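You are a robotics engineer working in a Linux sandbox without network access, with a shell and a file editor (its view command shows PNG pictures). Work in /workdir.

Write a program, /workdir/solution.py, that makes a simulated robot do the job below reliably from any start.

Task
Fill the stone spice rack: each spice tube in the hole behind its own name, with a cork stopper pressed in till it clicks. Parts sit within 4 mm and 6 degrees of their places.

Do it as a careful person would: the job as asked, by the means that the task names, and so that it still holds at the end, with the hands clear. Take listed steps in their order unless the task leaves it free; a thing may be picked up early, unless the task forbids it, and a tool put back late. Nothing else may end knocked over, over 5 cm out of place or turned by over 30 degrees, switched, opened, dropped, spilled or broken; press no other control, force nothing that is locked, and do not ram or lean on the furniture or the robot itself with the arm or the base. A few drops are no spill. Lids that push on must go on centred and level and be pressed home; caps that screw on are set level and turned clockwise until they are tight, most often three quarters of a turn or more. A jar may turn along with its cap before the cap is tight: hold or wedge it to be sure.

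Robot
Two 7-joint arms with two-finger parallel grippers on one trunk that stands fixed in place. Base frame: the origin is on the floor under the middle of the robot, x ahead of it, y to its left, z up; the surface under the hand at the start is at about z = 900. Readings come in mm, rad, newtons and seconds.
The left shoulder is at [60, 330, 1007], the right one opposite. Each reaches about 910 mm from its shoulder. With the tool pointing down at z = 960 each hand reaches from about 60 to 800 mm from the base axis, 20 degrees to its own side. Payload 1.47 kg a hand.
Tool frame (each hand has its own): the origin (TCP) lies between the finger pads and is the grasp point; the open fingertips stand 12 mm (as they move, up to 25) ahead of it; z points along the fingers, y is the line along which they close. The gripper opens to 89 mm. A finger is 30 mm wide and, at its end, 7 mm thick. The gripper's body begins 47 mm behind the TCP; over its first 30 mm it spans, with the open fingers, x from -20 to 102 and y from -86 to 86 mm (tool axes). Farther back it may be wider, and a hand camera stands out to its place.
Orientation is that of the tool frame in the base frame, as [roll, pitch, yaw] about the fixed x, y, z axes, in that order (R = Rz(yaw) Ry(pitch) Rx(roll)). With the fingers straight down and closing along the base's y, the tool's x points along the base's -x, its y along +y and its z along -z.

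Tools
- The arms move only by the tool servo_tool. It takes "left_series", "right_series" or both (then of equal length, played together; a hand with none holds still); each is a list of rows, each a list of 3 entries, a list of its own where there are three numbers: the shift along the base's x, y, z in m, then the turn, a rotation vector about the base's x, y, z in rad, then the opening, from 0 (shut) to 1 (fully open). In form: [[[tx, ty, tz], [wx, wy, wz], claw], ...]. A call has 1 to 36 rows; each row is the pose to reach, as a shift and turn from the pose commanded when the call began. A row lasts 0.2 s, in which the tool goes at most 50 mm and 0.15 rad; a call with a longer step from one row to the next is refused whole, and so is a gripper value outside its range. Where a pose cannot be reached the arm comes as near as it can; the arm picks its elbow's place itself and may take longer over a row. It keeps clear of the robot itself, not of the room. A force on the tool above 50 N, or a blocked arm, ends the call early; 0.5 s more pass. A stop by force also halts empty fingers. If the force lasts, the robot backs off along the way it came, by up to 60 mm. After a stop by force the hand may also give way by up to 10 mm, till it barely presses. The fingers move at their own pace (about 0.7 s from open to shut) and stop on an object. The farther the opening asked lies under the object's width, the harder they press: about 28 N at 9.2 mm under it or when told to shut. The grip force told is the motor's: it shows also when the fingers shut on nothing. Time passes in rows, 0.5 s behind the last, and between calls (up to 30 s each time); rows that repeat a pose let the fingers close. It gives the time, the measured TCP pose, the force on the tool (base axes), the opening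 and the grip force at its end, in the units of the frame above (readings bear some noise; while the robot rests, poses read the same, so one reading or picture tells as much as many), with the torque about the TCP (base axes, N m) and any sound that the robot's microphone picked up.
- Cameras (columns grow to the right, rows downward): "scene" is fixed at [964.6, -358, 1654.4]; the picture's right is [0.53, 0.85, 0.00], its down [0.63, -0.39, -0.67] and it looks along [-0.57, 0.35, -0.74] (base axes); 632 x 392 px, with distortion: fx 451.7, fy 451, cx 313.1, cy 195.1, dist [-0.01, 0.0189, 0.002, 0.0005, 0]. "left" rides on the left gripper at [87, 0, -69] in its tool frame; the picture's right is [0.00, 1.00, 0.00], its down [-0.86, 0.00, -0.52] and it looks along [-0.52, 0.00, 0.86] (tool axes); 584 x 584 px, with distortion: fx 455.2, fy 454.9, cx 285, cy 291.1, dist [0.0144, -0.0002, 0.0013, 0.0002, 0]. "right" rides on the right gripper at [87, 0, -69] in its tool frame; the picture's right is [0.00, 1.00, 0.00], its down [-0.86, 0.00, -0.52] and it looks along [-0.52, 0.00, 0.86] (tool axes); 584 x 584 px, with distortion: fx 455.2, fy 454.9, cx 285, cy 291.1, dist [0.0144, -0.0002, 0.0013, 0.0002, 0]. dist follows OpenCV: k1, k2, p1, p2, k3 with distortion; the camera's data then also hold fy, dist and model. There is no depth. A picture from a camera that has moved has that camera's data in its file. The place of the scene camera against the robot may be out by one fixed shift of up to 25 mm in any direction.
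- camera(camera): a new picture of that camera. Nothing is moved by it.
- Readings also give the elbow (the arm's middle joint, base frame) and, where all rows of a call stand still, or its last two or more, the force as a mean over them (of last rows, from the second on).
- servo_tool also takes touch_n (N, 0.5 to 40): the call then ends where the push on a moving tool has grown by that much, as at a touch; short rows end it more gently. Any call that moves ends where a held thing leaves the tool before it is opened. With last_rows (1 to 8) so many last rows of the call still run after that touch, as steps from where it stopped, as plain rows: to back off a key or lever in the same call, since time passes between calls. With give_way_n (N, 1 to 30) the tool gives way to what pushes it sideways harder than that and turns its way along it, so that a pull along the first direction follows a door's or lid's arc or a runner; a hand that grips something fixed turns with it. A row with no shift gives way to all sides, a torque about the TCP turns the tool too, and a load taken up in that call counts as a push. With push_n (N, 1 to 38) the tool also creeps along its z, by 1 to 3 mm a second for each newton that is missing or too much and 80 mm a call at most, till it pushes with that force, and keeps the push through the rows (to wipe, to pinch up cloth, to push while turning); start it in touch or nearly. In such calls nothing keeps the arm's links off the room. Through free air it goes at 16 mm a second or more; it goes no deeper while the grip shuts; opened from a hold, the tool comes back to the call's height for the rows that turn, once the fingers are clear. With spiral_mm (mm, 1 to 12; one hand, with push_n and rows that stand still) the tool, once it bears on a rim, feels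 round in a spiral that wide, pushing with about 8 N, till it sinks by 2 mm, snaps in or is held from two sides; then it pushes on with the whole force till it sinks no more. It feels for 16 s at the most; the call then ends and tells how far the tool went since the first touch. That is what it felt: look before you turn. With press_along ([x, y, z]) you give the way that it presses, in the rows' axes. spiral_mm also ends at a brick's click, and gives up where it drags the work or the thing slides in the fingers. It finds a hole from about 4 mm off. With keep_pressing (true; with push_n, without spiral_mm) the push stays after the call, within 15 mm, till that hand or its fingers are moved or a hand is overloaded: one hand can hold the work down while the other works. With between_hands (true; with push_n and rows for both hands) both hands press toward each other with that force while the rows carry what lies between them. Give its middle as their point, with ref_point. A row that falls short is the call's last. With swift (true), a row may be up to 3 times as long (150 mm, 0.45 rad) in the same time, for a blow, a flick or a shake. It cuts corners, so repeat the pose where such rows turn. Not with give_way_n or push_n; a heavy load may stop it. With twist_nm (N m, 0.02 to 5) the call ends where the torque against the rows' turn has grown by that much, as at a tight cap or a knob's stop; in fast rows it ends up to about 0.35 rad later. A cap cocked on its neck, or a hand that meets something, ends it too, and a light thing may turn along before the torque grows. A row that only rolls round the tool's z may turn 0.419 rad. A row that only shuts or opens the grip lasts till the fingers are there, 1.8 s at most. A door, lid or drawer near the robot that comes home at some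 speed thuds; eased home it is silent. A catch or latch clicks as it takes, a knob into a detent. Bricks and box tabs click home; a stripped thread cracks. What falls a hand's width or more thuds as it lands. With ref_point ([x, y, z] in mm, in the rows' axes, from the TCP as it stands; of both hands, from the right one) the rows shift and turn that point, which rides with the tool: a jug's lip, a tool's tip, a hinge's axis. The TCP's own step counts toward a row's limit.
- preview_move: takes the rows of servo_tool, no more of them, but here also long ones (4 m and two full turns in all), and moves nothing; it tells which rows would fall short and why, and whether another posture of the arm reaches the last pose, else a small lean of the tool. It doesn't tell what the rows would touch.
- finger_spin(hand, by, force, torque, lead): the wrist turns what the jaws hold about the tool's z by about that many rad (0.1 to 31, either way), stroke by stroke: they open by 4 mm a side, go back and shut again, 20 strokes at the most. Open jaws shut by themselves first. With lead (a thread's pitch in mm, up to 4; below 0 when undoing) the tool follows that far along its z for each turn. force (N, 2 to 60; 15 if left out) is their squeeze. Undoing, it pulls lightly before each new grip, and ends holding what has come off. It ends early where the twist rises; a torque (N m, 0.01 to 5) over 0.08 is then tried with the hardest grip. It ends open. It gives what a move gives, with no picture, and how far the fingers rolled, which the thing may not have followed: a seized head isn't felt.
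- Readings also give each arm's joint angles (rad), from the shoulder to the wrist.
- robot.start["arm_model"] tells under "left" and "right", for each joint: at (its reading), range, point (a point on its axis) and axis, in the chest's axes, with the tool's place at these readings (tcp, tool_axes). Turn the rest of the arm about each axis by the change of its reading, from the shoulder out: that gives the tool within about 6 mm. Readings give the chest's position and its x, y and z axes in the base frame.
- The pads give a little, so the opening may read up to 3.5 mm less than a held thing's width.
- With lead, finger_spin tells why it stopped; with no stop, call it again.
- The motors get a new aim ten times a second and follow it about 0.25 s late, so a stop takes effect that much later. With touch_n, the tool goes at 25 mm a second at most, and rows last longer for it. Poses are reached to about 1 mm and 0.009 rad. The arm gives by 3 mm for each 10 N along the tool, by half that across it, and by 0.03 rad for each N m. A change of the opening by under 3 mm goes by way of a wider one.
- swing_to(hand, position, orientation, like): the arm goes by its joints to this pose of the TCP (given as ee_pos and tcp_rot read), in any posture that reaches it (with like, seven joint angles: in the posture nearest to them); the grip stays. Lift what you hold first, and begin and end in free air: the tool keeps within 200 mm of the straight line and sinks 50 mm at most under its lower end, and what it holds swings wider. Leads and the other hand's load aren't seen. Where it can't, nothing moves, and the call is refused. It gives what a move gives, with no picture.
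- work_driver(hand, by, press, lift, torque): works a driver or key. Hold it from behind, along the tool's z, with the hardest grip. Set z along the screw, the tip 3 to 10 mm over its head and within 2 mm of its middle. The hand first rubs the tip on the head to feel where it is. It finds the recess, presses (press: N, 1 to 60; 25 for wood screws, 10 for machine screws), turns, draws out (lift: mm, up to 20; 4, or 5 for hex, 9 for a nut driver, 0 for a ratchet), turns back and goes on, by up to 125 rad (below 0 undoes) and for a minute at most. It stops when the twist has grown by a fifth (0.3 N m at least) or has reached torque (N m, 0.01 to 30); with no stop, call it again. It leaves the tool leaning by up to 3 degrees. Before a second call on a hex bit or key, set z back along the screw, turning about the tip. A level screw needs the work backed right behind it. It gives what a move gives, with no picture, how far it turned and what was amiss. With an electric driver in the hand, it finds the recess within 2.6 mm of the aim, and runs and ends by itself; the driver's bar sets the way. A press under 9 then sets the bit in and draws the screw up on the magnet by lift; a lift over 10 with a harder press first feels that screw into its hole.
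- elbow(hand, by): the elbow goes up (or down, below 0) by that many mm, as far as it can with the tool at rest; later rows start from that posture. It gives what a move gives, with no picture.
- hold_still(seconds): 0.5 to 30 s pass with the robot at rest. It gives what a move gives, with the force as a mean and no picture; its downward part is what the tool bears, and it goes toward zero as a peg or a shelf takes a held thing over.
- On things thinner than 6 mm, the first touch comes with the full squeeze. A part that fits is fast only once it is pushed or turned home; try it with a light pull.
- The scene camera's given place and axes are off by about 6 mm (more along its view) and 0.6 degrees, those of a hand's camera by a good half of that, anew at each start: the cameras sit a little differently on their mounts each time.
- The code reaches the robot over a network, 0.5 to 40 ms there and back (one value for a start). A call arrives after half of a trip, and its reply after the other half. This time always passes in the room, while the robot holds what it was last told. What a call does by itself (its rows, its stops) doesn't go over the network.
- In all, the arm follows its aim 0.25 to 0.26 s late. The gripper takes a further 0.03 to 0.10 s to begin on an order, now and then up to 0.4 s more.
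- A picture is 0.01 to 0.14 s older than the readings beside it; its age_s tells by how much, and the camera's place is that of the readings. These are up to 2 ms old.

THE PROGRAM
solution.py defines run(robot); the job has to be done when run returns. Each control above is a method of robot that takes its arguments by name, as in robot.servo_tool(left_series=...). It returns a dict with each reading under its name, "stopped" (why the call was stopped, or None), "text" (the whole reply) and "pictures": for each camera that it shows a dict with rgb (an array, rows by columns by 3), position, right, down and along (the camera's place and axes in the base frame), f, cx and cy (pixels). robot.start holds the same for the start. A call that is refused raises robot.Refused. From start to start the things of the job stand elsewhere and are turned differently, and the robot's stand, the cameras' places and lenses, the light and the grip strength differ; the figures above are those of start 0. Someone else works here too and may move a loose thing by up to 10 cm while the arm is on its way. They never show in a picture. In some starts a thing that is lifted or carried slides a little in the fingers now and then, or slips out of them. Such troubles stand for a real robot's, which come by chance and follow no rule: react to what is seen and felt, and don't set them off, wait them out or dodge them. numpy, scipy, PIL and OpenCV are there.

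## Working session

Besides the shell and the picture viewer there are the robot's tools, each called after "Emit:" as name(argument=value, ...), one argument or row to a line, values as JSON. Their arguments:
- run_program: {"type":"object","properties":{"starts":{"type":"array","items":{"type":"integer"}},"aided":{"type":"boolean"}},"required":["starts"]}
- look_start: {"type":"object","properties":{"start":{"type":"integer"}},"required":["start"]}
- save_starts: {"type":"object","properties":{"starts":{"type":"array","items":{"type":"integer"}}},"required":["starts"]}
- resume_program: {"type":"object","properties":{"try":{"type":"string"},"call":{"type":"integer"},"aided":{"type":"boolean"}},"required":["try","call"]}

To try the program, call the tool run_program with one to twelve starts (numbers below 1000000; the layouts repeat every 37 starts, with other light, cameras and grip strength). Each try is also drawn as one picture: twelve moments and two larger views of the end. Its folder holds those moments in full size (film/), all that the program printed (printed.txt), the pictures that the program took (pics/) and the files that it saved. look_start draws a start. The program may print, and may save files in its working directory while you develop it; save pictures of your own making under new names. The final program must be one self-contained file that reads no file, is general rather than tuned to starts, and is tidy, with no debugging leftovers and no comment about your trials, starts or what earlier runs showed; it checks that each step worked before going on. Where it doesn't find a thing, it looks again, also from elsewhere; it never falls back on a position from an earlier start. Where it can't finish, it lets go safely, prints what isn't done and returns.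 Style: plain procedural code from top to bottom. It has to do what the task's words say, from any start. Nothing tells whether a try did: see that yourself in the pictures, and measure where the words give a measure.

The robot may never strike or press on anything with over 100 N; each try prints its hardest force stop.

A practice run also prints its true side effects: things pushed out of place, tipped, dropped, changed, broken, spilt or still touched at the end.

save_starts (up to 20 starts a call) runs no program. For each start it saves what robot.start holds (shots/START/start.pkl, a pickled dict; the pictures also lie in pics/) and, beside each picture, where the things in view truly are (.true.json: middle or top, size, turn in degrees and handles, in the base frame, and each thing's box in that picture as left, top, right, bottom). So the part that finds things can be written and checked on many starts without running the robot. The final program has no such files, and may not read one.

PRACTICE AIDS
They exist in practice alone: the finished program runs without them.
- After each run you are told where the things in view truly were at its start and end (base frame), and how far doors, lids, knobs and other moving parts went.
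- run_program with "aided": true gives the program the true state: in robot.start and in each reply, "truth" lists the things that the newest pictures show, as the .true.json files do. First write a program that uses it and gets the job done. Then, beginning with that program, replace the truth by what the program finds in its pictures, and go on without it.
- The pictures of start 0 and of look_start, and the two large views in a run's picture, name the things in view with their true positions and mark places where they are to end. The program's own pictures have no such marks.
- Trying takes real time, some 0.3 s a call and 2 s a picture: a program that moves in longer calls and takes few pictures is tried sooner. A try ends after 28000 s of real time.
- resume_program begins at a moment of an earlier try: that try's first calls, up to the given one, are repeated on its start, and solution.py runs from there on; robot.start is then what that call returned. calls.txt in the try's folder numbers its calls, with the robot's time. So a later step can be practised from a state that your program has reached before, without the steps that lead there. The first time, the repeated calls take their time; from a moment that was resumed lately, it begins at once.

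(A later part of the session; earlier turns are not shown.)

```bash
cd /workdir && cat src/50_planning.py src/60_handling.py
```

```text
# ---------------------------------------------------------------- choosing how to hold the hand


def box_points(low, high, spacing):
    """Points on the faces of a box."""
    lines = [np.linspace(a, b, int((b - a) / spacing) + 2) for a, b in zip(low, high)]
    points = np.array(list(itertools.product(*lines)))
    return points[((points == low) | (points == high)).any(1)]


def hand_points(gap):
    finger = np.vstack([box_points(low, high, 7) for low, high in finger_boxes(gap)])
    return np.vstack([finger, finger * [1, -1, 1]] + [box_points(low, high, 14) for low, high in HAND_BOXES])


def obstacles(job, *left_out):
    """What stands on the table as upright cylinders: x, y, radius, top."""
    things = [thing for thing in standing(job) if all(thing is not other for other in left_out)]
    posts = [(*thing["foot"][:2], thing["part"]["radius"], thing["foot"][2] + thing["part"]["height"])
             for thing in things]
    posts += [(*on_body(job["rack"], (x, 0), 0)[:2], 41.5, RACK_TOP) for x in np.linspace(-140, 140, 9)]
    return np.array(posts + [(*socket[:2], 50, TABLE + 30) for socket in job["sockets"]])


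def clearance(points, place, headings, posts):
    """For each heading, the least distance to the posts of points that are given relative to a place at heading 0."""
    heights, spokes = points[:, 2] + place[2], points[:, 0] + 1j * points[:, 1]
    least = np.full(len(headings), 50.0)
    for x, y, radius, top in posts:
        offset = complex(x - place[0], y - place[1])
        near = (heights < top + 15) & (np.abs(np.abs(spokes) - abs(offset)) < radius + 15)
        if near.any():
            aside = np.abs(spokes[near] - offset * np.exp(-1j * headings)[:, None]) - radius
            least = np.minimum(least, np.maximum(aside, heights[near] - top).min(1))
    return least


def foot_in_tool(part, tilt):
    """Where the foot of an upright part lies in the tool frame when it is gripped at this tilt."""
    return np.array([-part["grip"] * np.sin(tilt), 0, part["ahead"] + part["grip"] * np.cos(tilt)])


def heading_costs(job, hand, foot, grip, tilt, points, posts):
    """How awkward each heading is for a hand that has a part's foot here (grip: that foot in the tool frame)."""
    axes = Rotation.from_rotvec(HEADINGS[:, None] * UP).as_matrix() @ tool_axes(0, tilt)
    places, pointing = foot - axes @ grip, axes[:, :, 2]
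    span = np.maximum(stretch(hand, places, pointing), stretch(hand, places + 45 * UP, pointing))
    wrists = places - WRIST_BEHIND * pointing
    twist = np.abs(wrap(HEADINGS - bearing(hand, wrists.T)))
    outward = np.abs(wrists[:, 1]) - max(abs(SHOULDERS[hand][1]) + 70, abs(foot[1]) + 40)
    folded = 330 - np.linalg.norm((wrists - SHOULDERS[hand]) * [1, 1, 0.7], axis=1)
    cost = ((np.maximum(span - 585, 0) / 40) ** 2 + (twist / 1.5) ** 2 * (0.5 + 2 * np.sin(tilt) ** 2)
            + (np.maximum(outward, 0) / 30) ** 2 + (np.maximum(folded, 0) / 50) ** 2)
    for place, heading in job["balked"]:
        cost += 3 * (np.linalg.norm(place - foot) < 20) * np.exp(-((HEADINGS - heading) / 0.25) ** 2)
    able = (span < ARM_SPAN) & (twist < 2.3) & (outward < 80)
    if able.any():
        points = (points - grip) @ tool_axes(0, tilt).T
        room = clearance(points, foot, HEADINGS[able], posts)
        pots = [(*pot[:2], POT_RADIUS + POT_HANDLE, POT_TOP) for pot in job["pots"]]
        cost[able] += np.where(room > 1.5, 4 * np.maximum(1 - room / 9, 0) ** 2, np.inf)
        cost[able] += np.clip(1 - clearance(points, foot, HEADINGS[able], pots) / 12, 0, 3) ** 2
    return np.where(able, cost, np.inf)


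def grip_costs(job, hand, part, foot, gap, posts):
    """The cost of each tilt (rows) and heading (columns) for a grip on a part that stands here."""
    points = hand_points(gap)
    return np.array([heading_costs(job, hand, foot, foot_in_tool(part, tilt), tilt, points, posts) for tilt in TILTS])


def best_carry(take, put):
    """Cost, tilt and taking heading of the best way between two grips; the tilt stays the same on the way."""
    total = take.min(1) + put.min(1) + ((TILTS - np.radians(27)) / np.radians(20)) ** 2
    return total.min(), TILTS[total.argmin()], HEADINGS[take[total.argmin()].argmin()]


def taking_costs(job, hand, thing):
    return grip_costs(job, hand, thing["part"], thing["foot"], thing["part"]["open"], obstacles(job, thing))


def seating_costs(job, hand, part, hole, *left_out):
    posts = obstacles(job, in_hole(job, TUBE, hole), *left_out)
    return grip_costs(job, hand, part, hole_place(job["rack"], hole, part["seat"]), part["loose"], posts)


def next_hole(job, part):
    """The open hole to fill next: the row is filled from the end that leaves the hands the most room."""
    holes = [hole for hole in range(7) if not in_hole(job, part, hole) and (part is TUBE or in_hole(job, TUBE, hole))]
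    totals = []
    for sequence in (holes, holes[::-1]):
        sketch, total = {**job, "things": list(job["things"])}, 0
        for hole in sequence:
            costs = {hand: seating_costs(sketch, hand, part, hole) for hand in SHOULDERS}
            total += min(20, *(best_carry(0 * TILTS[:, None], costs[hand])[0]
                               + 4 * ((hand == "left") != (part is TUBE)) for hand in SHOULDERS))
            sketch["things"].append({"part": part, "hole": hole, "foot": hole_place(job["rack"], hole, part["seat"])})
        totals.append((total, sequence[0]))
    log("next_hole", totals)
    return min(totals)[1]


def free_spots(job, *left_out):
    """Places on the table, among the things on it and well clear of them; those between the hands come first."""
    posts = np.vstack([obstacles(job, *left_out)] + [(*pot[:2], POT_RADIUS + POT_HANDLE, 0) for pot in job["pots"]])
    job["extent"] = cv2.convexHull(np.float32(np.vstack([job["extent"], obstacles(job)[:, :2]])))[:, 0]
    grid = level_grid((560, 0), 400, 20, TABLE).reshape(-1, 3)
    grid = grid[[cv2.pointPolygonTest(job["extent"], (x, y), True) > -15 for x, y, _ in grid]]
    room = (np.linalg.norm(grid[:, None, :2] - posts[:, :2], axis=2) - posts[:, 2]).min(1)
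    farthest = np.max([np.linalg.norm(grid - shoulder, axis=1) for shoulder in SHOULDERS.values()], 0)
    return peaks(np.where(room > 30, np.minimum(room, 75) - 0.2 * farthest, -np.inf), grid, -1e3, 70, 5)


def plan_step(job, things, hole):
    """How to get one of the things on toward the hole: thing, hand, tilt, heading and a spot on the table or None.

    The way leads over a spot on the table where the hand that takes the thing can't seat it well with that grip.
    """
    part = things[0]["part"]
    seating = {hand: seating_costs(job, hand, part, hole) for hand in SHOULDERS}
    taking = [(thing, hand, taking_costs(job, hand, thing)) for thing in things for hand in SHOULDERS]
    plans = [(*best_carry(take + (hand != job["working"]), seating[hand]), thing, hand, None)
             for thing, hand, take in taking]
    if min(plan[0] for plan in plans) > 6:
        thing, hand, take = min(taking, key=lambda option: option[2].min())
        for spot in free_spots(job, thing):
            there = {side: grip_costs(job, side, part, spot, part["open"], obstacles(job, thing)) for side in SHOULDERS}
            onward = min(best_carry(there[side], seating[side])[0] for side in SHOULDERS)
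            cost, tilt, heading = best_carry(take, there[hand])
            plans.append((cost + onward + 4, tilt, heading, thing, hand, spot))
    cost, tilt, heading, thing, hand, spot = min(plans, key=lambda plan: plan[0])
    log("plan", hole, thing.get("name"), hand, round(cost, 1), np.degrees([tilt, heading]), spot)
    if not np.isfinite(cost):
        raise Setback("no hand can get there")
    return thing, hand, tilt, heading, spot


def held_tilt(job, hand):
    """The tilt at which the held part is upright."""
    return np.arctan2(job["held"][hand]["axis"][0], -job["held"][hand]["axis"][2])


def putting_heading(job, hand, foot, posts):
    """The best heading to bring the held part's foot down here with a clear way in, or None."""
    held, tilt = job["held"][hand], held_tilt(job, hand)
    points = hand_points(held["part"]["loose"])
    costs = heading_costs(job, hand, foot, held["foot"], tilt, points, posts)
    ring = held["part"]["radius"] * flat_ring(16)
    for k in np.argsort(costs)[:np.isfinite(costs).sum()]:
        axes = tool_axes(HEADINGS[k], tilt)
        body = np.vstack([points @ axes.T, axes @ held["foot"] + ring])
        path = way_up(hand, foot - axes @ held["foot"] + 45 * UP, axes, safe_height(job, hand))
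        if all(clearance(body, place, np.zeros(1), posts)[0] > 1.5 for place in path):
            log("putting", round(costs[k], 1), np.degrees([tilt, HEADINGS[k]]))
            return HEADINGS[k]
    return None
# ---------------------------------------------------------------- handling the parts


def refit(view, thing, slack, rise=0.01):
    """The foot of a thing that the view shows within this distance of its known place, or None."""
    radius, _, top, _ = thing["part"]["band"]
    grid = level_grid(thing["foot"], slack + radius + 6, 0.8, thing["foot"][2] + top)
    score = ring_map([view], grid, radius) * (np.linalg.norm((grid - thing["foot"])[..., :2], axis=-1) < slack)
    starts = [thing["foot"]] + [place - top * UP for place in peaks(score, grid, 0.2, 3, 2)]
    foot, share = max((fit_standing([view], thing["part"]["band"], start, rise=rise) for start in starts),
                      key=lambda fit: fit[1])
    log("refit", thing.get("name"), foot - thing["foot"], round(share, 2))
    return foot if share > 0.45 and np.linalg.norm(foot - thing["foot"]) < slack else None


def is_that_tube(job, view, tube):
    """Whether the label in view has the colour of this tube rather than that of another."""
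    colour = tube_colour([view], tube["foot"], [other["foot"] for other in loose(job, TUBE) if other is not tube])
    gaps = [colour_gap(colour, other["colour"]) for other in loose(job, TUBE)] if colour is not None else []
    log("is_that_tube", colour, tube["colour"], np.round(gaps, 2), gaps and colour_gap(colour, tube["colour"]))
    return not gaps or colour_gap(colour, tube["colour"]) < min(gaps) + 0.25


def take(job, hand, thing, tilt, heading):
    """Grips a standing part from above and lifts it."""
    part, axes = thing["part"], tool_axes(heading, tilt)
    grip = axes @ foot_in_tool(part, tilt)
    job["gap"][hand] = part["open"]
    travel(job, hand, thing["foot"] - grip, axes)
    job["balked"].append((thing["foot"], heading))
    for above in (55,) if part is TUBE else (150, 55):
        reach(job, hand, way_up(hand, thing["foot"] - grip + above * UP, axes, hand_pose(job, hand)[0][2])[::-1],
              axes, touch_n=4)
        view = look(job, hand)
        if above > 100:
            note_corks(job, view, thing["foot"], 130)
        foot = refit(view, thing, 12)
        if foot is None or (part is TUBE and hand == "left" and not is_that_tube(job, view, thing)):
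            job["balked"].pop()
            forget(job, thing)
            raise Setback("a part is no longer where it was")
        thing["foot"] = foot
        log_truth(job, thing.get("name", "cork"), foot)
    reach(job, hand, way_up(hand, foot - grip, axes, hand_pose(job, hand)[0][2])[-2::-1], axes, step=5, touch_n=4)
    set_gap(job, hand, 0)
    if abs(finger_gap(job, hand) - 2 * part["radius"] + 1) > 3:
        set_gap(job, hand, part["open"])
        forget(job, thing)
        raise Setback("the fingers did not close on the part")
    job["balked"].pop()
    place, axes = hand_pose(job, hand)
    job["held"][hand] = {"thing": thing, "part": part, "foot": (foot - place) @ axes * [1, 0, 1],
                         "axis": unit(UP @ axes * [1, 0, 1])}
    rise(job, hand)


def foot_to(job, hand, foot, heading):
    """The TCP's place and axes that have the held part upright with its foot here."""
    axes = tool_axes(heading, held_tilt(job, hand))
    return foot - axes @ job["held"][hand]["foot"], axes


def come_down(job, hand, foot, heading):
    place, axes = foot_to(job, hand, foot, heading)
    path = way_up(hand, place, axes, safe_height(job, hand))[::-1]
    travel(job, hand, path[0], axes)
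    reach(job, hand, path, axes, touch_n=4)


def hover_over_hole(job, hand, hole):
    """Brings the held part just over its hole, looking at the rack and at the part on the way; gives the heading."""
    part = job["held"][hand]["part"]
    for _ in range(5):
        seat, tilt = hole_place(job["rack"], hole, part["seat"]), held_tilt(job, hand)
        heading = putting_heading(job, hand, seat, obstacles(job, in_hole(job, TUBE, hole)))
        if heading is None:
            raise Setback("the hand can't get to the hole with this grip")
        aim = on_body(job["rack"], 0.7 * HOLES[hole] - (0, 15), RACK_TOP) - 25 * flat(heading)
        view = look_at(job, hand, aim, safe_height(job, hand), heading)
        see_held(job, hand, view)
        if check_rack(job, view) is None:
            find_rack(job, hand)
        if np.linalg.norm(hole_place(job["rack"], hole, seat[2]) - seat) > 5 or abs(held_tilt(job, hand) - tilt) > 0.06:
            continue
        come_down(job, hand, hole_place(job["rack"], hole, mouth_height(part) + 18), heading)
        view = look(job, hand)
        see_held(job, hand, view)
        if check_rack(job, view, trust=3.0) is not None:
            log_truth(job, "rack", job["rack"])
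            return heading
    raise Setback("the rack could not be made out from close by")


def mouth_height(part):
    """The height of the opening that a part goes into."""
    return RACK_TOP if part is TUBE else HOLE_FLOOR + TUBE["height"]


def foot_height(job, hand):
    return held_pose(job, hand)[0][2]


def lower(job, hand, z, force):
    """Lowers the held part straight down until its foot is at this height or it meets this force."""
    move(job, hand, hand_pose(job, hand)[0] - (foot_height(job, hand) - z) * UP, step=2.5, settle=0, touch_n=force)
    check_hold(job, hand)
    log("lower", round(foot_height(job, hand), 1))


def feel_for_opening(job, hand):
    stay(job, hand, push_n=8, spiral_mm=5, press_along=[0, 0, -1])
    check_hold(job, hand)
    log("spiral", round(foot_height(job, hand), 1))


def insert(job, hand, hole, heading):
    """Puts the held part into its opening, feeling for it if need be. Tells whether it went home."""
    part = job["held"][hand]["part"]
    mouth = mouth_height(part)
    reach(job, hand, *foot_to(job, hand, hole_place(job["rack"], hole, mouth + 6) + DEV_MISS(), heading), settle=2, touch_n=4)
    job["clicked"] = False
    lower(job, hand, part["seat"] - 6, 3)
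    if foot_height(job, hand) > mouth - 8 and not job["clicked"]:
        feel_for_opening(job, hand)
    for force in (7, 12):
        high = foot_height(job, hand) - part["seat"]
        if high < mouth - 8 - part["seat"] and (high > 2.5 if part is TUBE else force == 7 or not job["clicked"]):
            lower(job, hand, part["seat"] - force, force)
    high = foot_height(job, hand) - part["seat"]
    return -5 < high < 8 if part is TUBE else job["clicked"]


def let_go(job, hand, foot, hole):
    held = job["held"][hand]
    set_gap(job, hand, held["part"]["loose"])
    job["held"][hand] = None
    held["thing"].update(foot=foot, hole=hole)
    rise(job, hand)
    return held["thing"]


def is_seated(job, hand, thing):
    """Whether a picture, taken from here or from the side, shows the part upright and at its height."""
    view = look(job, hand)
    for turn in (0.0, 0.6, None):
        if refit(view, thing, 4.5, rise=3.0) is not None:
            return True
        if turn is not None:
            find_rack(job, hand)
            view = look_at(job, hand, thing["foot"] + 60 * UP, FREE_HEIGHT, bearing(hand, thing["foot"]) + turn)
    return False


def seat(job, hand, hole):
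    """Seats the held tube in this hole, or presses the held cork into the tube there."""
    part = job["held"][hand]["part"]
    for _ in range(4):
        if insert(job, hand, hole, hover_over_hole(job, hand, hole)):
            thing = let_go(job, hand, hole_place(job["rack"], hole, part["seat"]), hole)
            if not is_seated(job, hand, thing):
                forget(job, thing)
                raise Setback("a part does not sit where it was put")
            return
        rise(job, hand)
    raise Setback("a part would not go in")


def set_down(job, hand, spots):
    """Stands the held part on the table at the first of the spots that the hand can get to."""
    for spot in spots:
        heading = putting_heading(job, hand, spot, obstacles(job))
        if heading is None:
            continue
        come_down(job, hand, spot + 45 * UP, heading)
        see_held(job, hand, look(job, hand))
        reach(job, hand, *foot_to(job, hand, spot + 10 * UP, heading), step=5, touch_n=4)
        lower(job, hand, TABLE - 5, 3)
        if abs(foot_height(job, hand) - TABLE) < 4:
            let_go(job, hand, at_height(held_pose(job, hand)[0], TABLE), None)
            return
        rise(job, hand)
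    raise Setback("there is no place to put the part down")


# ---------------------------------------------------------------- the job


def do_next(job):
    """Does the next step of the job."""
    if not job["names"] or job["unsure"]:
        find_rack(job, "left" if empty_holes(job) else "right")
        job["unsure"] = False
    for hand in ("right", "left"):
        if not job["mount"][hand].any():
            calibrate(job, hand)
        if job["held"][hand]:
            set_down(job, hand, free_spots(job))
    if not job["surveyed"]:
        find_tubes(job)
        find_corks(job)
        job["surveyed"] = True
    part = TUBE if empty_holes(job) else CORK
    hole = next_hole(job, part)
    things = [thing for thing in loose(job, part) if part is CORK or thing["name"] == job["names"][hole]]
    if not things:
        (find_tubes if part is TUBE else find_corks)(job)
        return
    thing, hand, tilt, heading, spot = plan_step(job, things, hole)
    take(job, hand, thing, tilt, heading)
    if spot is None:
        seat(job, hand, hole)
    else:
        set_down(job, hand, [spot] + free_spots(job))


def left_to_do(job):
    if not job["names"]:
        return ["the rack was not found"]
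    return [f"the {name} tube is not " + ("corked" if in_hole(job, TUBE, hole) else "in the rack")
            for hole, name in enumerate(job["names"]) if not in_hole(job, CORK, hole)]


def run(robot):
    job = {"robot": robot, "now": dict(robot.start), "working": None, "clicked": False,
           "gap": dict.fromkeys(SHOULDERS, FULL_GAP), "held": dict.fromkeys(SHOULDERS),
           "mount": dict.fromkeys(SHOULDERS, np.zeros(6)), "rack": None, "names": None, "things": [],
           "sockets": [], "pots": [], "extent": np.zeros((0, 2)), "balked": [], "surveyed": False, "unsure": False}
    for hand in ("right", "left"):
        unfold(job, hand)
    setbacks = 0
    while left_to_do(job) and setbacks < 6:
        try:
            do_next(job)
        except (Setback, robot.Refused) as trouble:
            print("Setback:", trouble)
            log("SETBACK", trouble)
            setbacks += 1
            job["unsure"] = True
    for hand in SHOULDERS:
        park(job, hand)
    print("Not done: " + "; ".join(left_to_do(job)) if left_to_do(job) else "The rack is filled and corked.")
```

```bash
cd /workdir && cat dev/devlog.py dev/build.py dev/lib.py dev/t9.py dev/ed.py dev/sheet.py; ls runs/010_start0 | head -30; ls runs/010_start0/film
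```

```text
import pickle as _pk, time as _tm
np.set_printoptions(suppress=True, precision=2, linewidth=220, legacy="1.25")
_LOG = open("log.txt", "w"); _N = {"pic": 0, "call": 0, "truth": {}}
_RNG = np.random.default_rng(5)
def log(*a): print(*a, file=_LOG, flush=True)
def _truth(r):
    if r.get("truth"): _N["truth"] = r["truth"]
def log_reply(job, control, arguments, r):
    _N["call"] += 1
    hand = arguments.get("hand") or ("left" if "left_series" in arguments else "right")
    p, R = hand_pose(job, hand)
    ex = [l for l in r["text"].split("\n") if not l.startswith(("left_", "right_", "chest", "time_s", "left joints", "right joints"))]
    opt = {k: v for k, v in arguments.items() if k in ("touch_n", "push_n", "by")}
    log(f"  #{_N['call']} t{r['time_s']} {control[:5]} {hand[0]}", opt or "", p, np.degrees(attitude(R)).round(1), "F", r[hand + "_ft_force"], "g", r[hand + "_finger_gap"],
        "el", np.round(r[hand + "_elbow"]).astype(int), "q", np.round(r[hand + "_joint angles"], 1), ex or "")
def log_picture(job, hand, picture):
    _N["pic"] += 1; _N["call"] += 1
    _pk.dump({k: v for k, v in job.items() if k != "robot"} | {"hand": hand, "pic": {k: v for k, v in picture.items() if k != "rgb"}, "now": {k: v for k, v in job["now"].items() if k != "pictures"}, "truth": _N["truth"]}, open(f"j{_N['pic']:03d}.pkl", "wb"))
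    log("  PIC", _N["pic"], hand, "cpu", round(_tm.process_time()))
def log_truth(job, name, places, more=""):
    T = [t for t in _N["truth"] if (name in t["name"])]
    if not T: return
    if name == "rack": log("TRUTH rack", places[:2] - T[0]["centre"][:2], round(np.degrees(wrap(places[2] - np.radians(T[0]["yaw"]))), 1)); return
    for p in np.reshape(places, (-1, 3)):
        t = min(T, key=lambda t: np.linalg.norm(p[:2] - t["centre"][:2])); log("TRUTH", name, p, p[:2] - t["centre"][:2], more)
def DEV_MISS():
    m = MISS * flat(_RNG.uniform(0, 7))
    if MISS: log("DEV_MISS", m)
    return m
MISS = 0
_run = run
def run(robot):
    cam = robot.camera
    def camera(**k):
        r = cam(**k); _truth(r); return r
    robot.camera = camera
    _run(robot)
def log_held(job, hand):
    f, a = held_pose(job, hand); part = job["held"][hand]["part"]; c = f + a * part["height"] / 2
    T = [t for t in _N["truth"] if t["name"].endswith(("tube", "stopper"))]
    if T:
        t = min(T, key=lambda t: np.linalg.norm(c - t["centre"])); e = t["centre"] - c
        log("TRUTH held", e, t["tilt"], "BIG" if np.abs(e).max() > 2.2 or t["tilt"] > 3 else "")
import sys,glob,re
src='\n\n'.join(open(f).read().rstrip('\n')+'\n' for f in sorted(glob.glob('/workdir/src/*.py')))
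if 'final' in sys.argv:
    src='\n'.join(l for l in src.split('\n') if not re.match(r'\s*log(_\w+)?\(',l)).replace(' + DEV_MISS()','')
else:
    src+=open('/workdir/dev/devlog.py').read()+'\n'.join(a for a in sys.argv[1:] if '=' in a)+'\n'
compile(src,'solution.py','exec'); open('/workdir/solution.py','w').write(src); print(src.count('\n'),'lines')
import glob,pickle,json,time
for f in sorted(glob.glob('/workdir/src/*.py')): exec(compile(open(f).read(),f,'exec'))
np.set_printoptions(suppress=True,precision=2,linewidth=200)
def ld(run,n,mount=np.zeros(6)):
    r,st=pickle.load(open(f'/workdir/runs/{run}/{n}.pkl','rb')); cam=list(r['pictures'])[0]
    v=make_view(r['pictures'][cam],mount,st.get(cam+'_finger_gap')); v['truth']=r.get('truth',[]); v['st']=st; return v
def tru(v,name): return [t for t in v['truth'] if name in t['name']]
def log(*a): pass
def log_truth(*a): pass
def lj(run,k):
    import os
    d=glob.glob(f'/workdir/runs/{run}*')[0]
    job=pickle.load(open(f'{d}/j{k:03d}.pkl','rb'))
    for t in job['things']: t['part']=TUBE if t['part']['height']>50 else CORK
    for h in job['held'].values():
        if h: h['part']=h['thing']['part']
    fs=sorted(f for f in glob.glob(f'{d}/pics/*.png') if not os.path.basename(f).startswith('000'))
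    pic={**job['pic'],'rgb':cv2.imread(fs[k-1])[:,:,::-1]}; hand=job['hand']
    return job,hand,make_view(pic,job['mount'][hand],finger_gap(job,hand))
def draw(view,pts,box=None,size=560,col=(0,255,0),gain=1.0):
    im=np.clip(255*(view['rgb'][:,:,::-1]/255)**gain,0,255).astype(np.uint8); x,y,w=box or (292,292,584)
    im=cv2.resize(cv2.getRectSubPix(np.ascontiguousarray(im),(w,w),(x,y)),(size,size),interpolation=cv2.INTER_CUBIC)
    for p in (project(view,pts) if len(pts) else []):
        q=(p-[x,y])*size/w+(size-1)/2; cv2.circle(im,tuple(np.round(q*16).astype(int)),16,col,-1,cv2.LINE_AA,4)
    return im
def show(ims,k=3):
    ims=list(ims); k=min(k,len(ims))
    while len(ims)%k: ims.append(ims[0]*0)
    cv2.imwrite('/workdir/dev/v.jpg',np.vstack([np.hstack(ims[i:i+k]) for i in range(0,len(ims),k)]),[1,92])
exec(open('/workdir/dev/lib.py').read())
log=print; log_held=lambda *a:0
for k in (19,23,27,31,35,39,43,48,53,58,64,74,79,84):
    job,h,v=lj('010_start0',k); t0=time.time(); see_held(job,h,v)
print(time.time()-t0)
print('perturbed')
rng=np.random.default_rng(0)
for k in (19,23,27,31,35,39,43,48,53,58,64,74,79,84):
    job,h,v=lj('010_start0',k); H=job['held'][h]; f0,a0=H['foot'].copy(),H['axis'].copy(); g=f0+a0*H['part']['grip']
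    d=rng.uniform(-1,1,3)*[3,0,3]+a0*rng.uniform(0,8); l=rng.uniform(-.2,.2); H['axis']=Rotation.from_rotvec([0,l,0]).apply(a0); H['foot']=g+d-H['axis']*H['part']['grip']
    log=lambda *a:0; see_held(job,h,v); e=H['foot']-f0; print(k,'fwd %.1f ax %.1f lean %.1f'%(e@np.cross(a0,[0,1,0]),e@a0,np.degrees(np.cross(a0,H['axis'])[1])),'from',d,round(np.degrees(l)))
def sub(f,a,b,n=1):
    import glob
    f=glob.glob(f'/workdir/src/{f}*.py')[0]
    s=open(f).read(); assert s.count(a)==n,(f,a,s.count(a)); open(f,'w').write(s.replace(a,b))
def func(f,name,new):
    import glob,re
    f=glob.glob(f'/workdir/src/{f}*.py')[0]
    s=open(f).read(); a=s.index(f'def {name}('); m=re.search(r'\n\n\n(?=\S)',s[a:]); b=a+m.start() if m else len(s.rstrip('\n'))
    s=s[:a]+new.strip('\n')+s[b:] if new.strip() else s[:a].rstrip('\n')+s[b:]
    open(f,'w').write(s)
import sys,pickle,cv2,numpy as np
d=sys.argv[1]; ims=[]
for n in sys.argv[2:]:
    if n.endswith('.png'): im=cv2.imread(f'{d}/{n}')
    else: im=list(pickle.load(open(f'{d}/{n}.pkl','rb'))[0]['pictures'].values())[0]['rgb'][:,:,::-1]
    s=440/max(im.shape[:2]); im=cv2.resize(im,None,fx=s,fy=s,interpolation=cv2.INTER_AREA); im=cv2.copyMakeBorder(im,0,440-im.shape[0],0,440-im.shape[1],0)
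    cv2.putText(im,n[-16:],(5,20),0,.6,(0,255,255),2); ims.append(im)
k=min(4,len(ims))
while len(ims)%k: ims.append(ims[0]*0)
cv2.imwrite('/workdir/dev/v.jpg',np.vstack([np.hstack(ims[i:i+k]) for i in range(0,len(ims),k)]),[1,90])
calls.txt
film
film.png
j001.pkl
j002.pkl
j003.pkl
j004.pkl
j005.pkl
j006.pkl
j007.pkl
j008.pkl
j009.pkl
j010.pkl
j011.pkl
j012.pkl
j013.pkl
j014.pkl
j015.pkl
j016.pkl
j017.pkl
j018.pkl
j019.pkl
j020.pkl
j021.pkl
j022.pkl
j023.pkl
j024.pkl
j025.pkl
j026.pkl
j027.pkl
00_0s.png
01_37s.png
02_73s.png
03_106s.png
04_153s.png
05_216s.png
06_307s.png
07_426s.png
08_586s.png
09_685s.png
10_805s.png
11_907s.png
```

```bash
cd /workdir && python dev/build.py && cp -r src /tmp/src_011
```

```text
1343 lines
```

Emit:
run_program(
  starts=[8,23,15,18],
  aided=true,
)

```text
start 8: the program ran to its end; ended at 764 s after 446 calls; force stops 0; side effects: none; picture: runs/011_start8/film.png
truly, at the start (base frame, mm): stone spice rack middle [713.0, -72.0, 919.0], turned -2.0 degrees; cinnamon tube middle [513.0, 82.0, 963.0], turned -116.0 degrees; cloves tube middle [569.0, 58.0, 963.0], turned -91.0 degrees; star anise tube middle [514.0, 130.0, 963.0], turned -66.0 degrees; cardamom tube middle [570.0, 154.0, 963.0], turned -116.0 degrees; orange peel tube middle [513.0, 34.0, 963.0], turned -91.0 degrees; allspice tube middle [569.0, 106.0, 963.0], turned -66.0 degrees; ginger tube middle [568.0, 10.0, 963.0], turned -116.0 degrees; cork stopper middle [494.0, -258.0, 913.0], turned -56.0 degrees; cork stopper middle [525.0, -357.0, 913.0], turned 1.0 degrees; cork stopper middle [474.0, -462.0, 913.0], turned -69.0 degrees; cork stopper middle [570.0, -229.0, 913.0], turned -68.0 degrees; cork stopper middle [558.0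, -420.0, 913.0], turned -62.0 degrees; cork stopper middle [580.0, -354.0, 913.0], turned -45.0 degrees; cork stopper middle [736.0, -275.0, 913.0], turned -111.0 degrees; tube carrier middle [541.0, 82.0, 915.0], turned -91.0 degrees
truly, at the end (base frame, mm): stone spice rack middle [713.0, -72.0, 919.0], turned -2.0 degrees; cinnamon tube middle [584.0, -55.0, 963.0], turned -148.0 degrees; cloves tube middle [627.0, -54.0, 963.0], turned -80.0 degrees; star anise tube middle [672.0, -57.0, 963.0], turned -146.0 degrees; cardamom tube middle [715.0, -57.0, 963.0], turned -148.0 degrees; orange peel tube middle [757.0, -60.0, 963.0], turned -155.0 degrees; allspice tube middle [801.0, -61.0, 963.0], turned -5.0 degrees; ginger tube middle [844.0, -62.0, 963.0], turned 167.0 degrees; cork stopper middle [494.0, -258.0, 913.0], turned -56.0 degrees; cork stopper middle [525.0, -357.0, 913.0], turned 1.0 degrees; cork stopper middle [474.0, -462.0, 913.0], turned -69.0 degrees; cork stopper middle [757.0, -60.0, 1019.0], turned -67.0 degrees; cork stopper middle [801.0, -61.0, 1019.0], turned -39.0 degrees; cork stopper middle [548.0, -399.0, 913.0], turned -46.0 degrees; cork stopper middle [844.0, -62.0, 1019.0], turned -104.0 degrees; tube carrier middle [541.0, 82.0, 915.0], turned -91.0 degrees
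Setback: the rack could not be made out from close by
Setback: the hand can't get to the hole with this grip
Setback: the hand can't get to the hole with this grip
Setback: a part slipped out of the fingers
Setback: the fingers did not close on the part
Setback: the right hand was held up on its way
Not done: the cinnamon tube is not corked; the cloves tube is not corked; the star anise tube is not corked; the cardamom tube is not corked

start 23: the program ran to its end; ended at 632 s after 386 calls; force stops 0; side effects: none; picture: runs/011_start23/film.png
truly, at the start (base frame, mm): stone spice rack middle [730.0, 3.0, 919.0], turned -117.0 degrees; cinnamon tube middle [605.0, 288.0, 963.0], turned -123.0 degrees; cloves tube middle [657.0, 256.0, 963.0], turned -98.0 degrees; star anise tube middle [612.0, 335.0, 963.0], turned -73.0 degrees; cardamom tube middle [670.0, 351.0, 963.0], turned -123.0 degrees; orange peel tube middle [598.0, 240.0, 963.0], turned -98.0 degrees; allspice tube middle [664.0, 304.0, 963.0], turned -73.0 degrees; ginger tube middle [651.0, 208.0, 963.0], turned -123.0 degrees; cork stopper middle [577.0, -188.0, 913.0], turned -178.0 degrees; cork stopper middle [639.0, -199.0, 913.0], turned -84.0 degrees; cork stopper middle [565.0, -402.0, 913.0], turned -124.0 degrees; cork stopper middle [565.0, -309.0, 913.0], turned -145.0 degrees; cork stopper middle [620.0, -306.0, 913.0], turned -71.0 degrees; cork stopper middle [629.0, -250.0, 913.0], turned -103.0 degrees; cork stopper middle [763.0, -188.0, 913.0], turned -92.0 degrees; last board on the long bench middle [600.0, -845.0, 904.0], turned -90.0 degrees
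truly, at the end (base frame, mm): stone spice rack middle [730.0, 3.0, 919.0], turned -117.0 degrees; cinnamon tube middle [800.0, 113.0, 963.0], turned -69.0 degrees; cloves tube middle [781.0, 73.0, 963.0], turned -16.0 degrees; star anise tube middle [761.0, 35.0, 963.0], turned -87.0 degrees; cardamom tube middle [743.0, -4.0, 963.0], turned 150.0 degrees; orange peel tube middle [598.0, 240.0, 963.0], turned -98.0 degrees; allspice tube middle [664.0, 303.0, 963.0], turned -73.0 degrees; ginger tube middle [684.0, -119.0, 963.0], turned -173.0 degrees; cork stopper middle [577.0, -188.0, 913.0], turned -178.0 degrees; cork stopper middle [639.0, -199.0, 913.0], turned -84.0 degrees; cork stopper middle [565.0, -402.0, 913.0], turned -124.0 degrees; cork stopper middle [565.0, -309.0, 913.0], turned -145.0 degrees; cork stopper middle [620.0, -306.0, 913.0], turned -71.0 degrees; cork stopper middle [629.0, -250.0, 913.0], turned -103.0 degrees; cork stopper middle [763.0, -188.0, 913.0], turned -92.0 degrees; tube carrier middle [632.0, 284.0, 915.0], turned -98.0 degrees
Setback: a part does not sit where it was put
Setback: a part is no longer where it was
Setback: not all tubes are to be seen
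Setback: not all tubes are to be seen
Setback: not all tubes are to be seen
Setback: not all tubes are to be seen
Not done: the cinnamon tube is not corked; the cloves tube is not corked; the star anise tube is not corked; the cardamom tube is not corked; the orange peel tube is not in the rack; the allspice tube is not in the rack; the ginger tube is not in the rack

start 15: the program ran to its end; ended at 344 s after 236 calls; force stops 0; side effects: sr tube4 is still touched; picture: runs/011_start15/film.png
truly, at the start (base frame, mm): stone spice rack middle [683.0, 90.0, 919.0], turned 168.0 degrees; cinnamon tube middle [593.0, 354.0, 963.0], turned -112.0 degrees; cloves tube middle [650.0, 333.0, 963.0], turned -87.0 degrees; star anise tube middle [590.0, 402.0, 963.0], turned -62.0 degrees; cardamom tube middle [645.0, 429.0, 963.0], turned -112.0 degrees; orange peel tube middle [596.0, 306.0, 963.0], turned -87.0 degrees; allspice tube middle [648.0, 381.0, 963.0], turned -62.0 degrees; ginger tube middle [653.0, 285.0, 963.0], turned -112.0 degrees; cork stopper middle [608.0, -45.0, 913.0], turned -115.0 degrees; cork stopper middle [565.0, -138.0, 913.0], turned -57.0 degrees; cork stopper middle [587.0, -297.0, 913.0], turned -53.0 degrees; cork stopper middle [625.0, -118.0, 913.0], turned -60.0 degrees; cork stopper middle [591.0, -215.0, 913.0], turned -114.0 degrees; cork stopper middle [731.0, -171.0, 913.0], turned 71.0 degrees; cork stopper middle [726.0, -232.0, 913.0], turned -62.0 degrees
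truly, at the end (base frame, mm): stone spice rack middle [683.0, 90.0, 919.0], turned 168.0 degrees; cinnamon tube middle [807.0, 49.0, 963.0], turned -131.0 degrees; cloves tube middle [651.0, 333.0, 963.0], turned -87.0 degrees; star anise tube middle [590.0, 402.0, 963.0], turned -62.0 degrees; cardamom tube middle [645.0, 429.0, 963.0], turned -112.0 degrees; orange peel tube middle [435.0, 312.0, 1181.0], turned -84.0 degrees; allspice tube middle [648.0, 381.0, 963.0], turned -62.0 degrees; ginger tube middle [848.0, 41.0, 955.0], turned 148.0 degrees; cork stopper middle [608.0, -45.0, 913.0], turned -115.0 degrees; cork stopper middle [565.0, -138.0, 913.0], turned -57.0 degrees; cork stopper middle [587.0, -297.0, 913.0], turned -53.0 degrees; cork stopper middle [625.0, -118.0, 913.0], turned -60.0 degrees; cork stopper middle [591.0, -215.0, 913.0], turned -114.0 degrees; cork stopper middle [731.0, -171.0, 913.0], turned 71.0 degrees; cork stopper middle [726.0, -232.0, 913.0], turned -62.0 degrees; tube carrier middle [621.0, 356.0, 915.0], turned -87.0 degrees
Setback: a part does not sit where it was put
Setback: a part is no longer where it was
Setback: a part is no longer where it was
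Setback: the left hand was held up on its way
Setback: the left hand was held up on its way
Setback: the left hand was held up on its way
Not done: the ginger tube is not corked; the cinnamon tube is not in the rack; the cloves tube is not in the rack; the star anise tube is not in the rack; the cardamom tube is not in the rack; the orange peel tube is not in the rack; the allspice tube is not in the rack

start 18: the program ran to its end; ended at 575 s after 346 calls; force stops 0; side effects: none; picture: runs/011_start18/film.png
truly, at the start (base frame, mm): stone spice rack middle [591.0, 61.0, 919.0], turned -136.0 degrees; cinnamon tube middle [446.0, 323.0, 963.0], turned -127.0 degrees; cloves tube middle [496.0, 288.0, 963.0], turned -102.0 degrees; star anise tube middle [456.0, 370.0, 963.0], turned -77.0 degrees; cardamom tube middle [515.0, 383.0, 963.0], turned -127.0 degrees; orange peel tube middle [436.0, 276.0, 963.0], turned -102.0 degrees; allspice tube middle [506.0, 336.0, 963.0], turned -77.0 degrees; ginger tube middle [486.0, 241.0, 963.0], turned -127.0 degrees; cork stopper middle [484.0, -120.0, 913.0], turned -82.0 degrees; cork stopper middle [414.0, -210.0, 913.0], turned -93.0 degrees; cork stopper middle [423.0, -284.0, 913.0], turned -104.0 degrees; cork stopper middle [613.0, -201.0, 913.0], turned 45.0 degrees; cork stopper middle [475.0, -209.0, 913.0], turned -61.0 degrees; cork stopper middle [538.0, -140.0, 913.0], turned -102.0 degrees; cork stopper middle [602.0, -111.0, 913.0], turned -65.0 degrees; tube carrier middle [473.0, 318.0, 915.0], turned -102.0 degrees
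truly, at the end (base frame, mm): stone spice rack middle [591.0, 61.0, 919.0], turned -136.0 degrees; cinnamon tube middle [694.0, 141.0, 963.0], turned 173.0 degrees; cloves tube middle [662.0, 112.0, 963.0], turned 34.0 degrees; star anise tube middle [632.0, 81.0, 963.0], turned -53.0 degrees; cardamom tube middle [601.0, 51.0, 963.0], turned -167.0 degrees; orange peel tube middle [569.0, 21.0, 963.0], turned -57.0 degrees; allspice tube middle [539.0, -9.0, 963.0], turned -34.0 degrees; ginger tube middle [509.0, -39.0, 963.0], turned -155.0 degrees; cork stopper middle [601.0, 51.0, 1019.0], turned -90.0 degrees; cork stopper middle [569.0, 21.0, 1019.0], turned -57.0 degrees; cork stopper middle [539.0, -9.0, 1019.0], turned -108.0 degrees; cork stopper middle [509.0, -39.0, 1019.0], turned 92.0 degrees; cork stopper middle [632.0, 81.0, 1019.0], turned -37.0 degrees; cork stopper middle [662.0, 112.0, 1019.0], turned -69.0 degrees; cork stopper middle [694.0, 141.0, 1019.0], turned -47.0 degrees; tube carrier middle [473.0, 318.0, 915.0], turned -102.0 degrees
Setback: the left hand was held up on its way
The rack is filled and corked.
```

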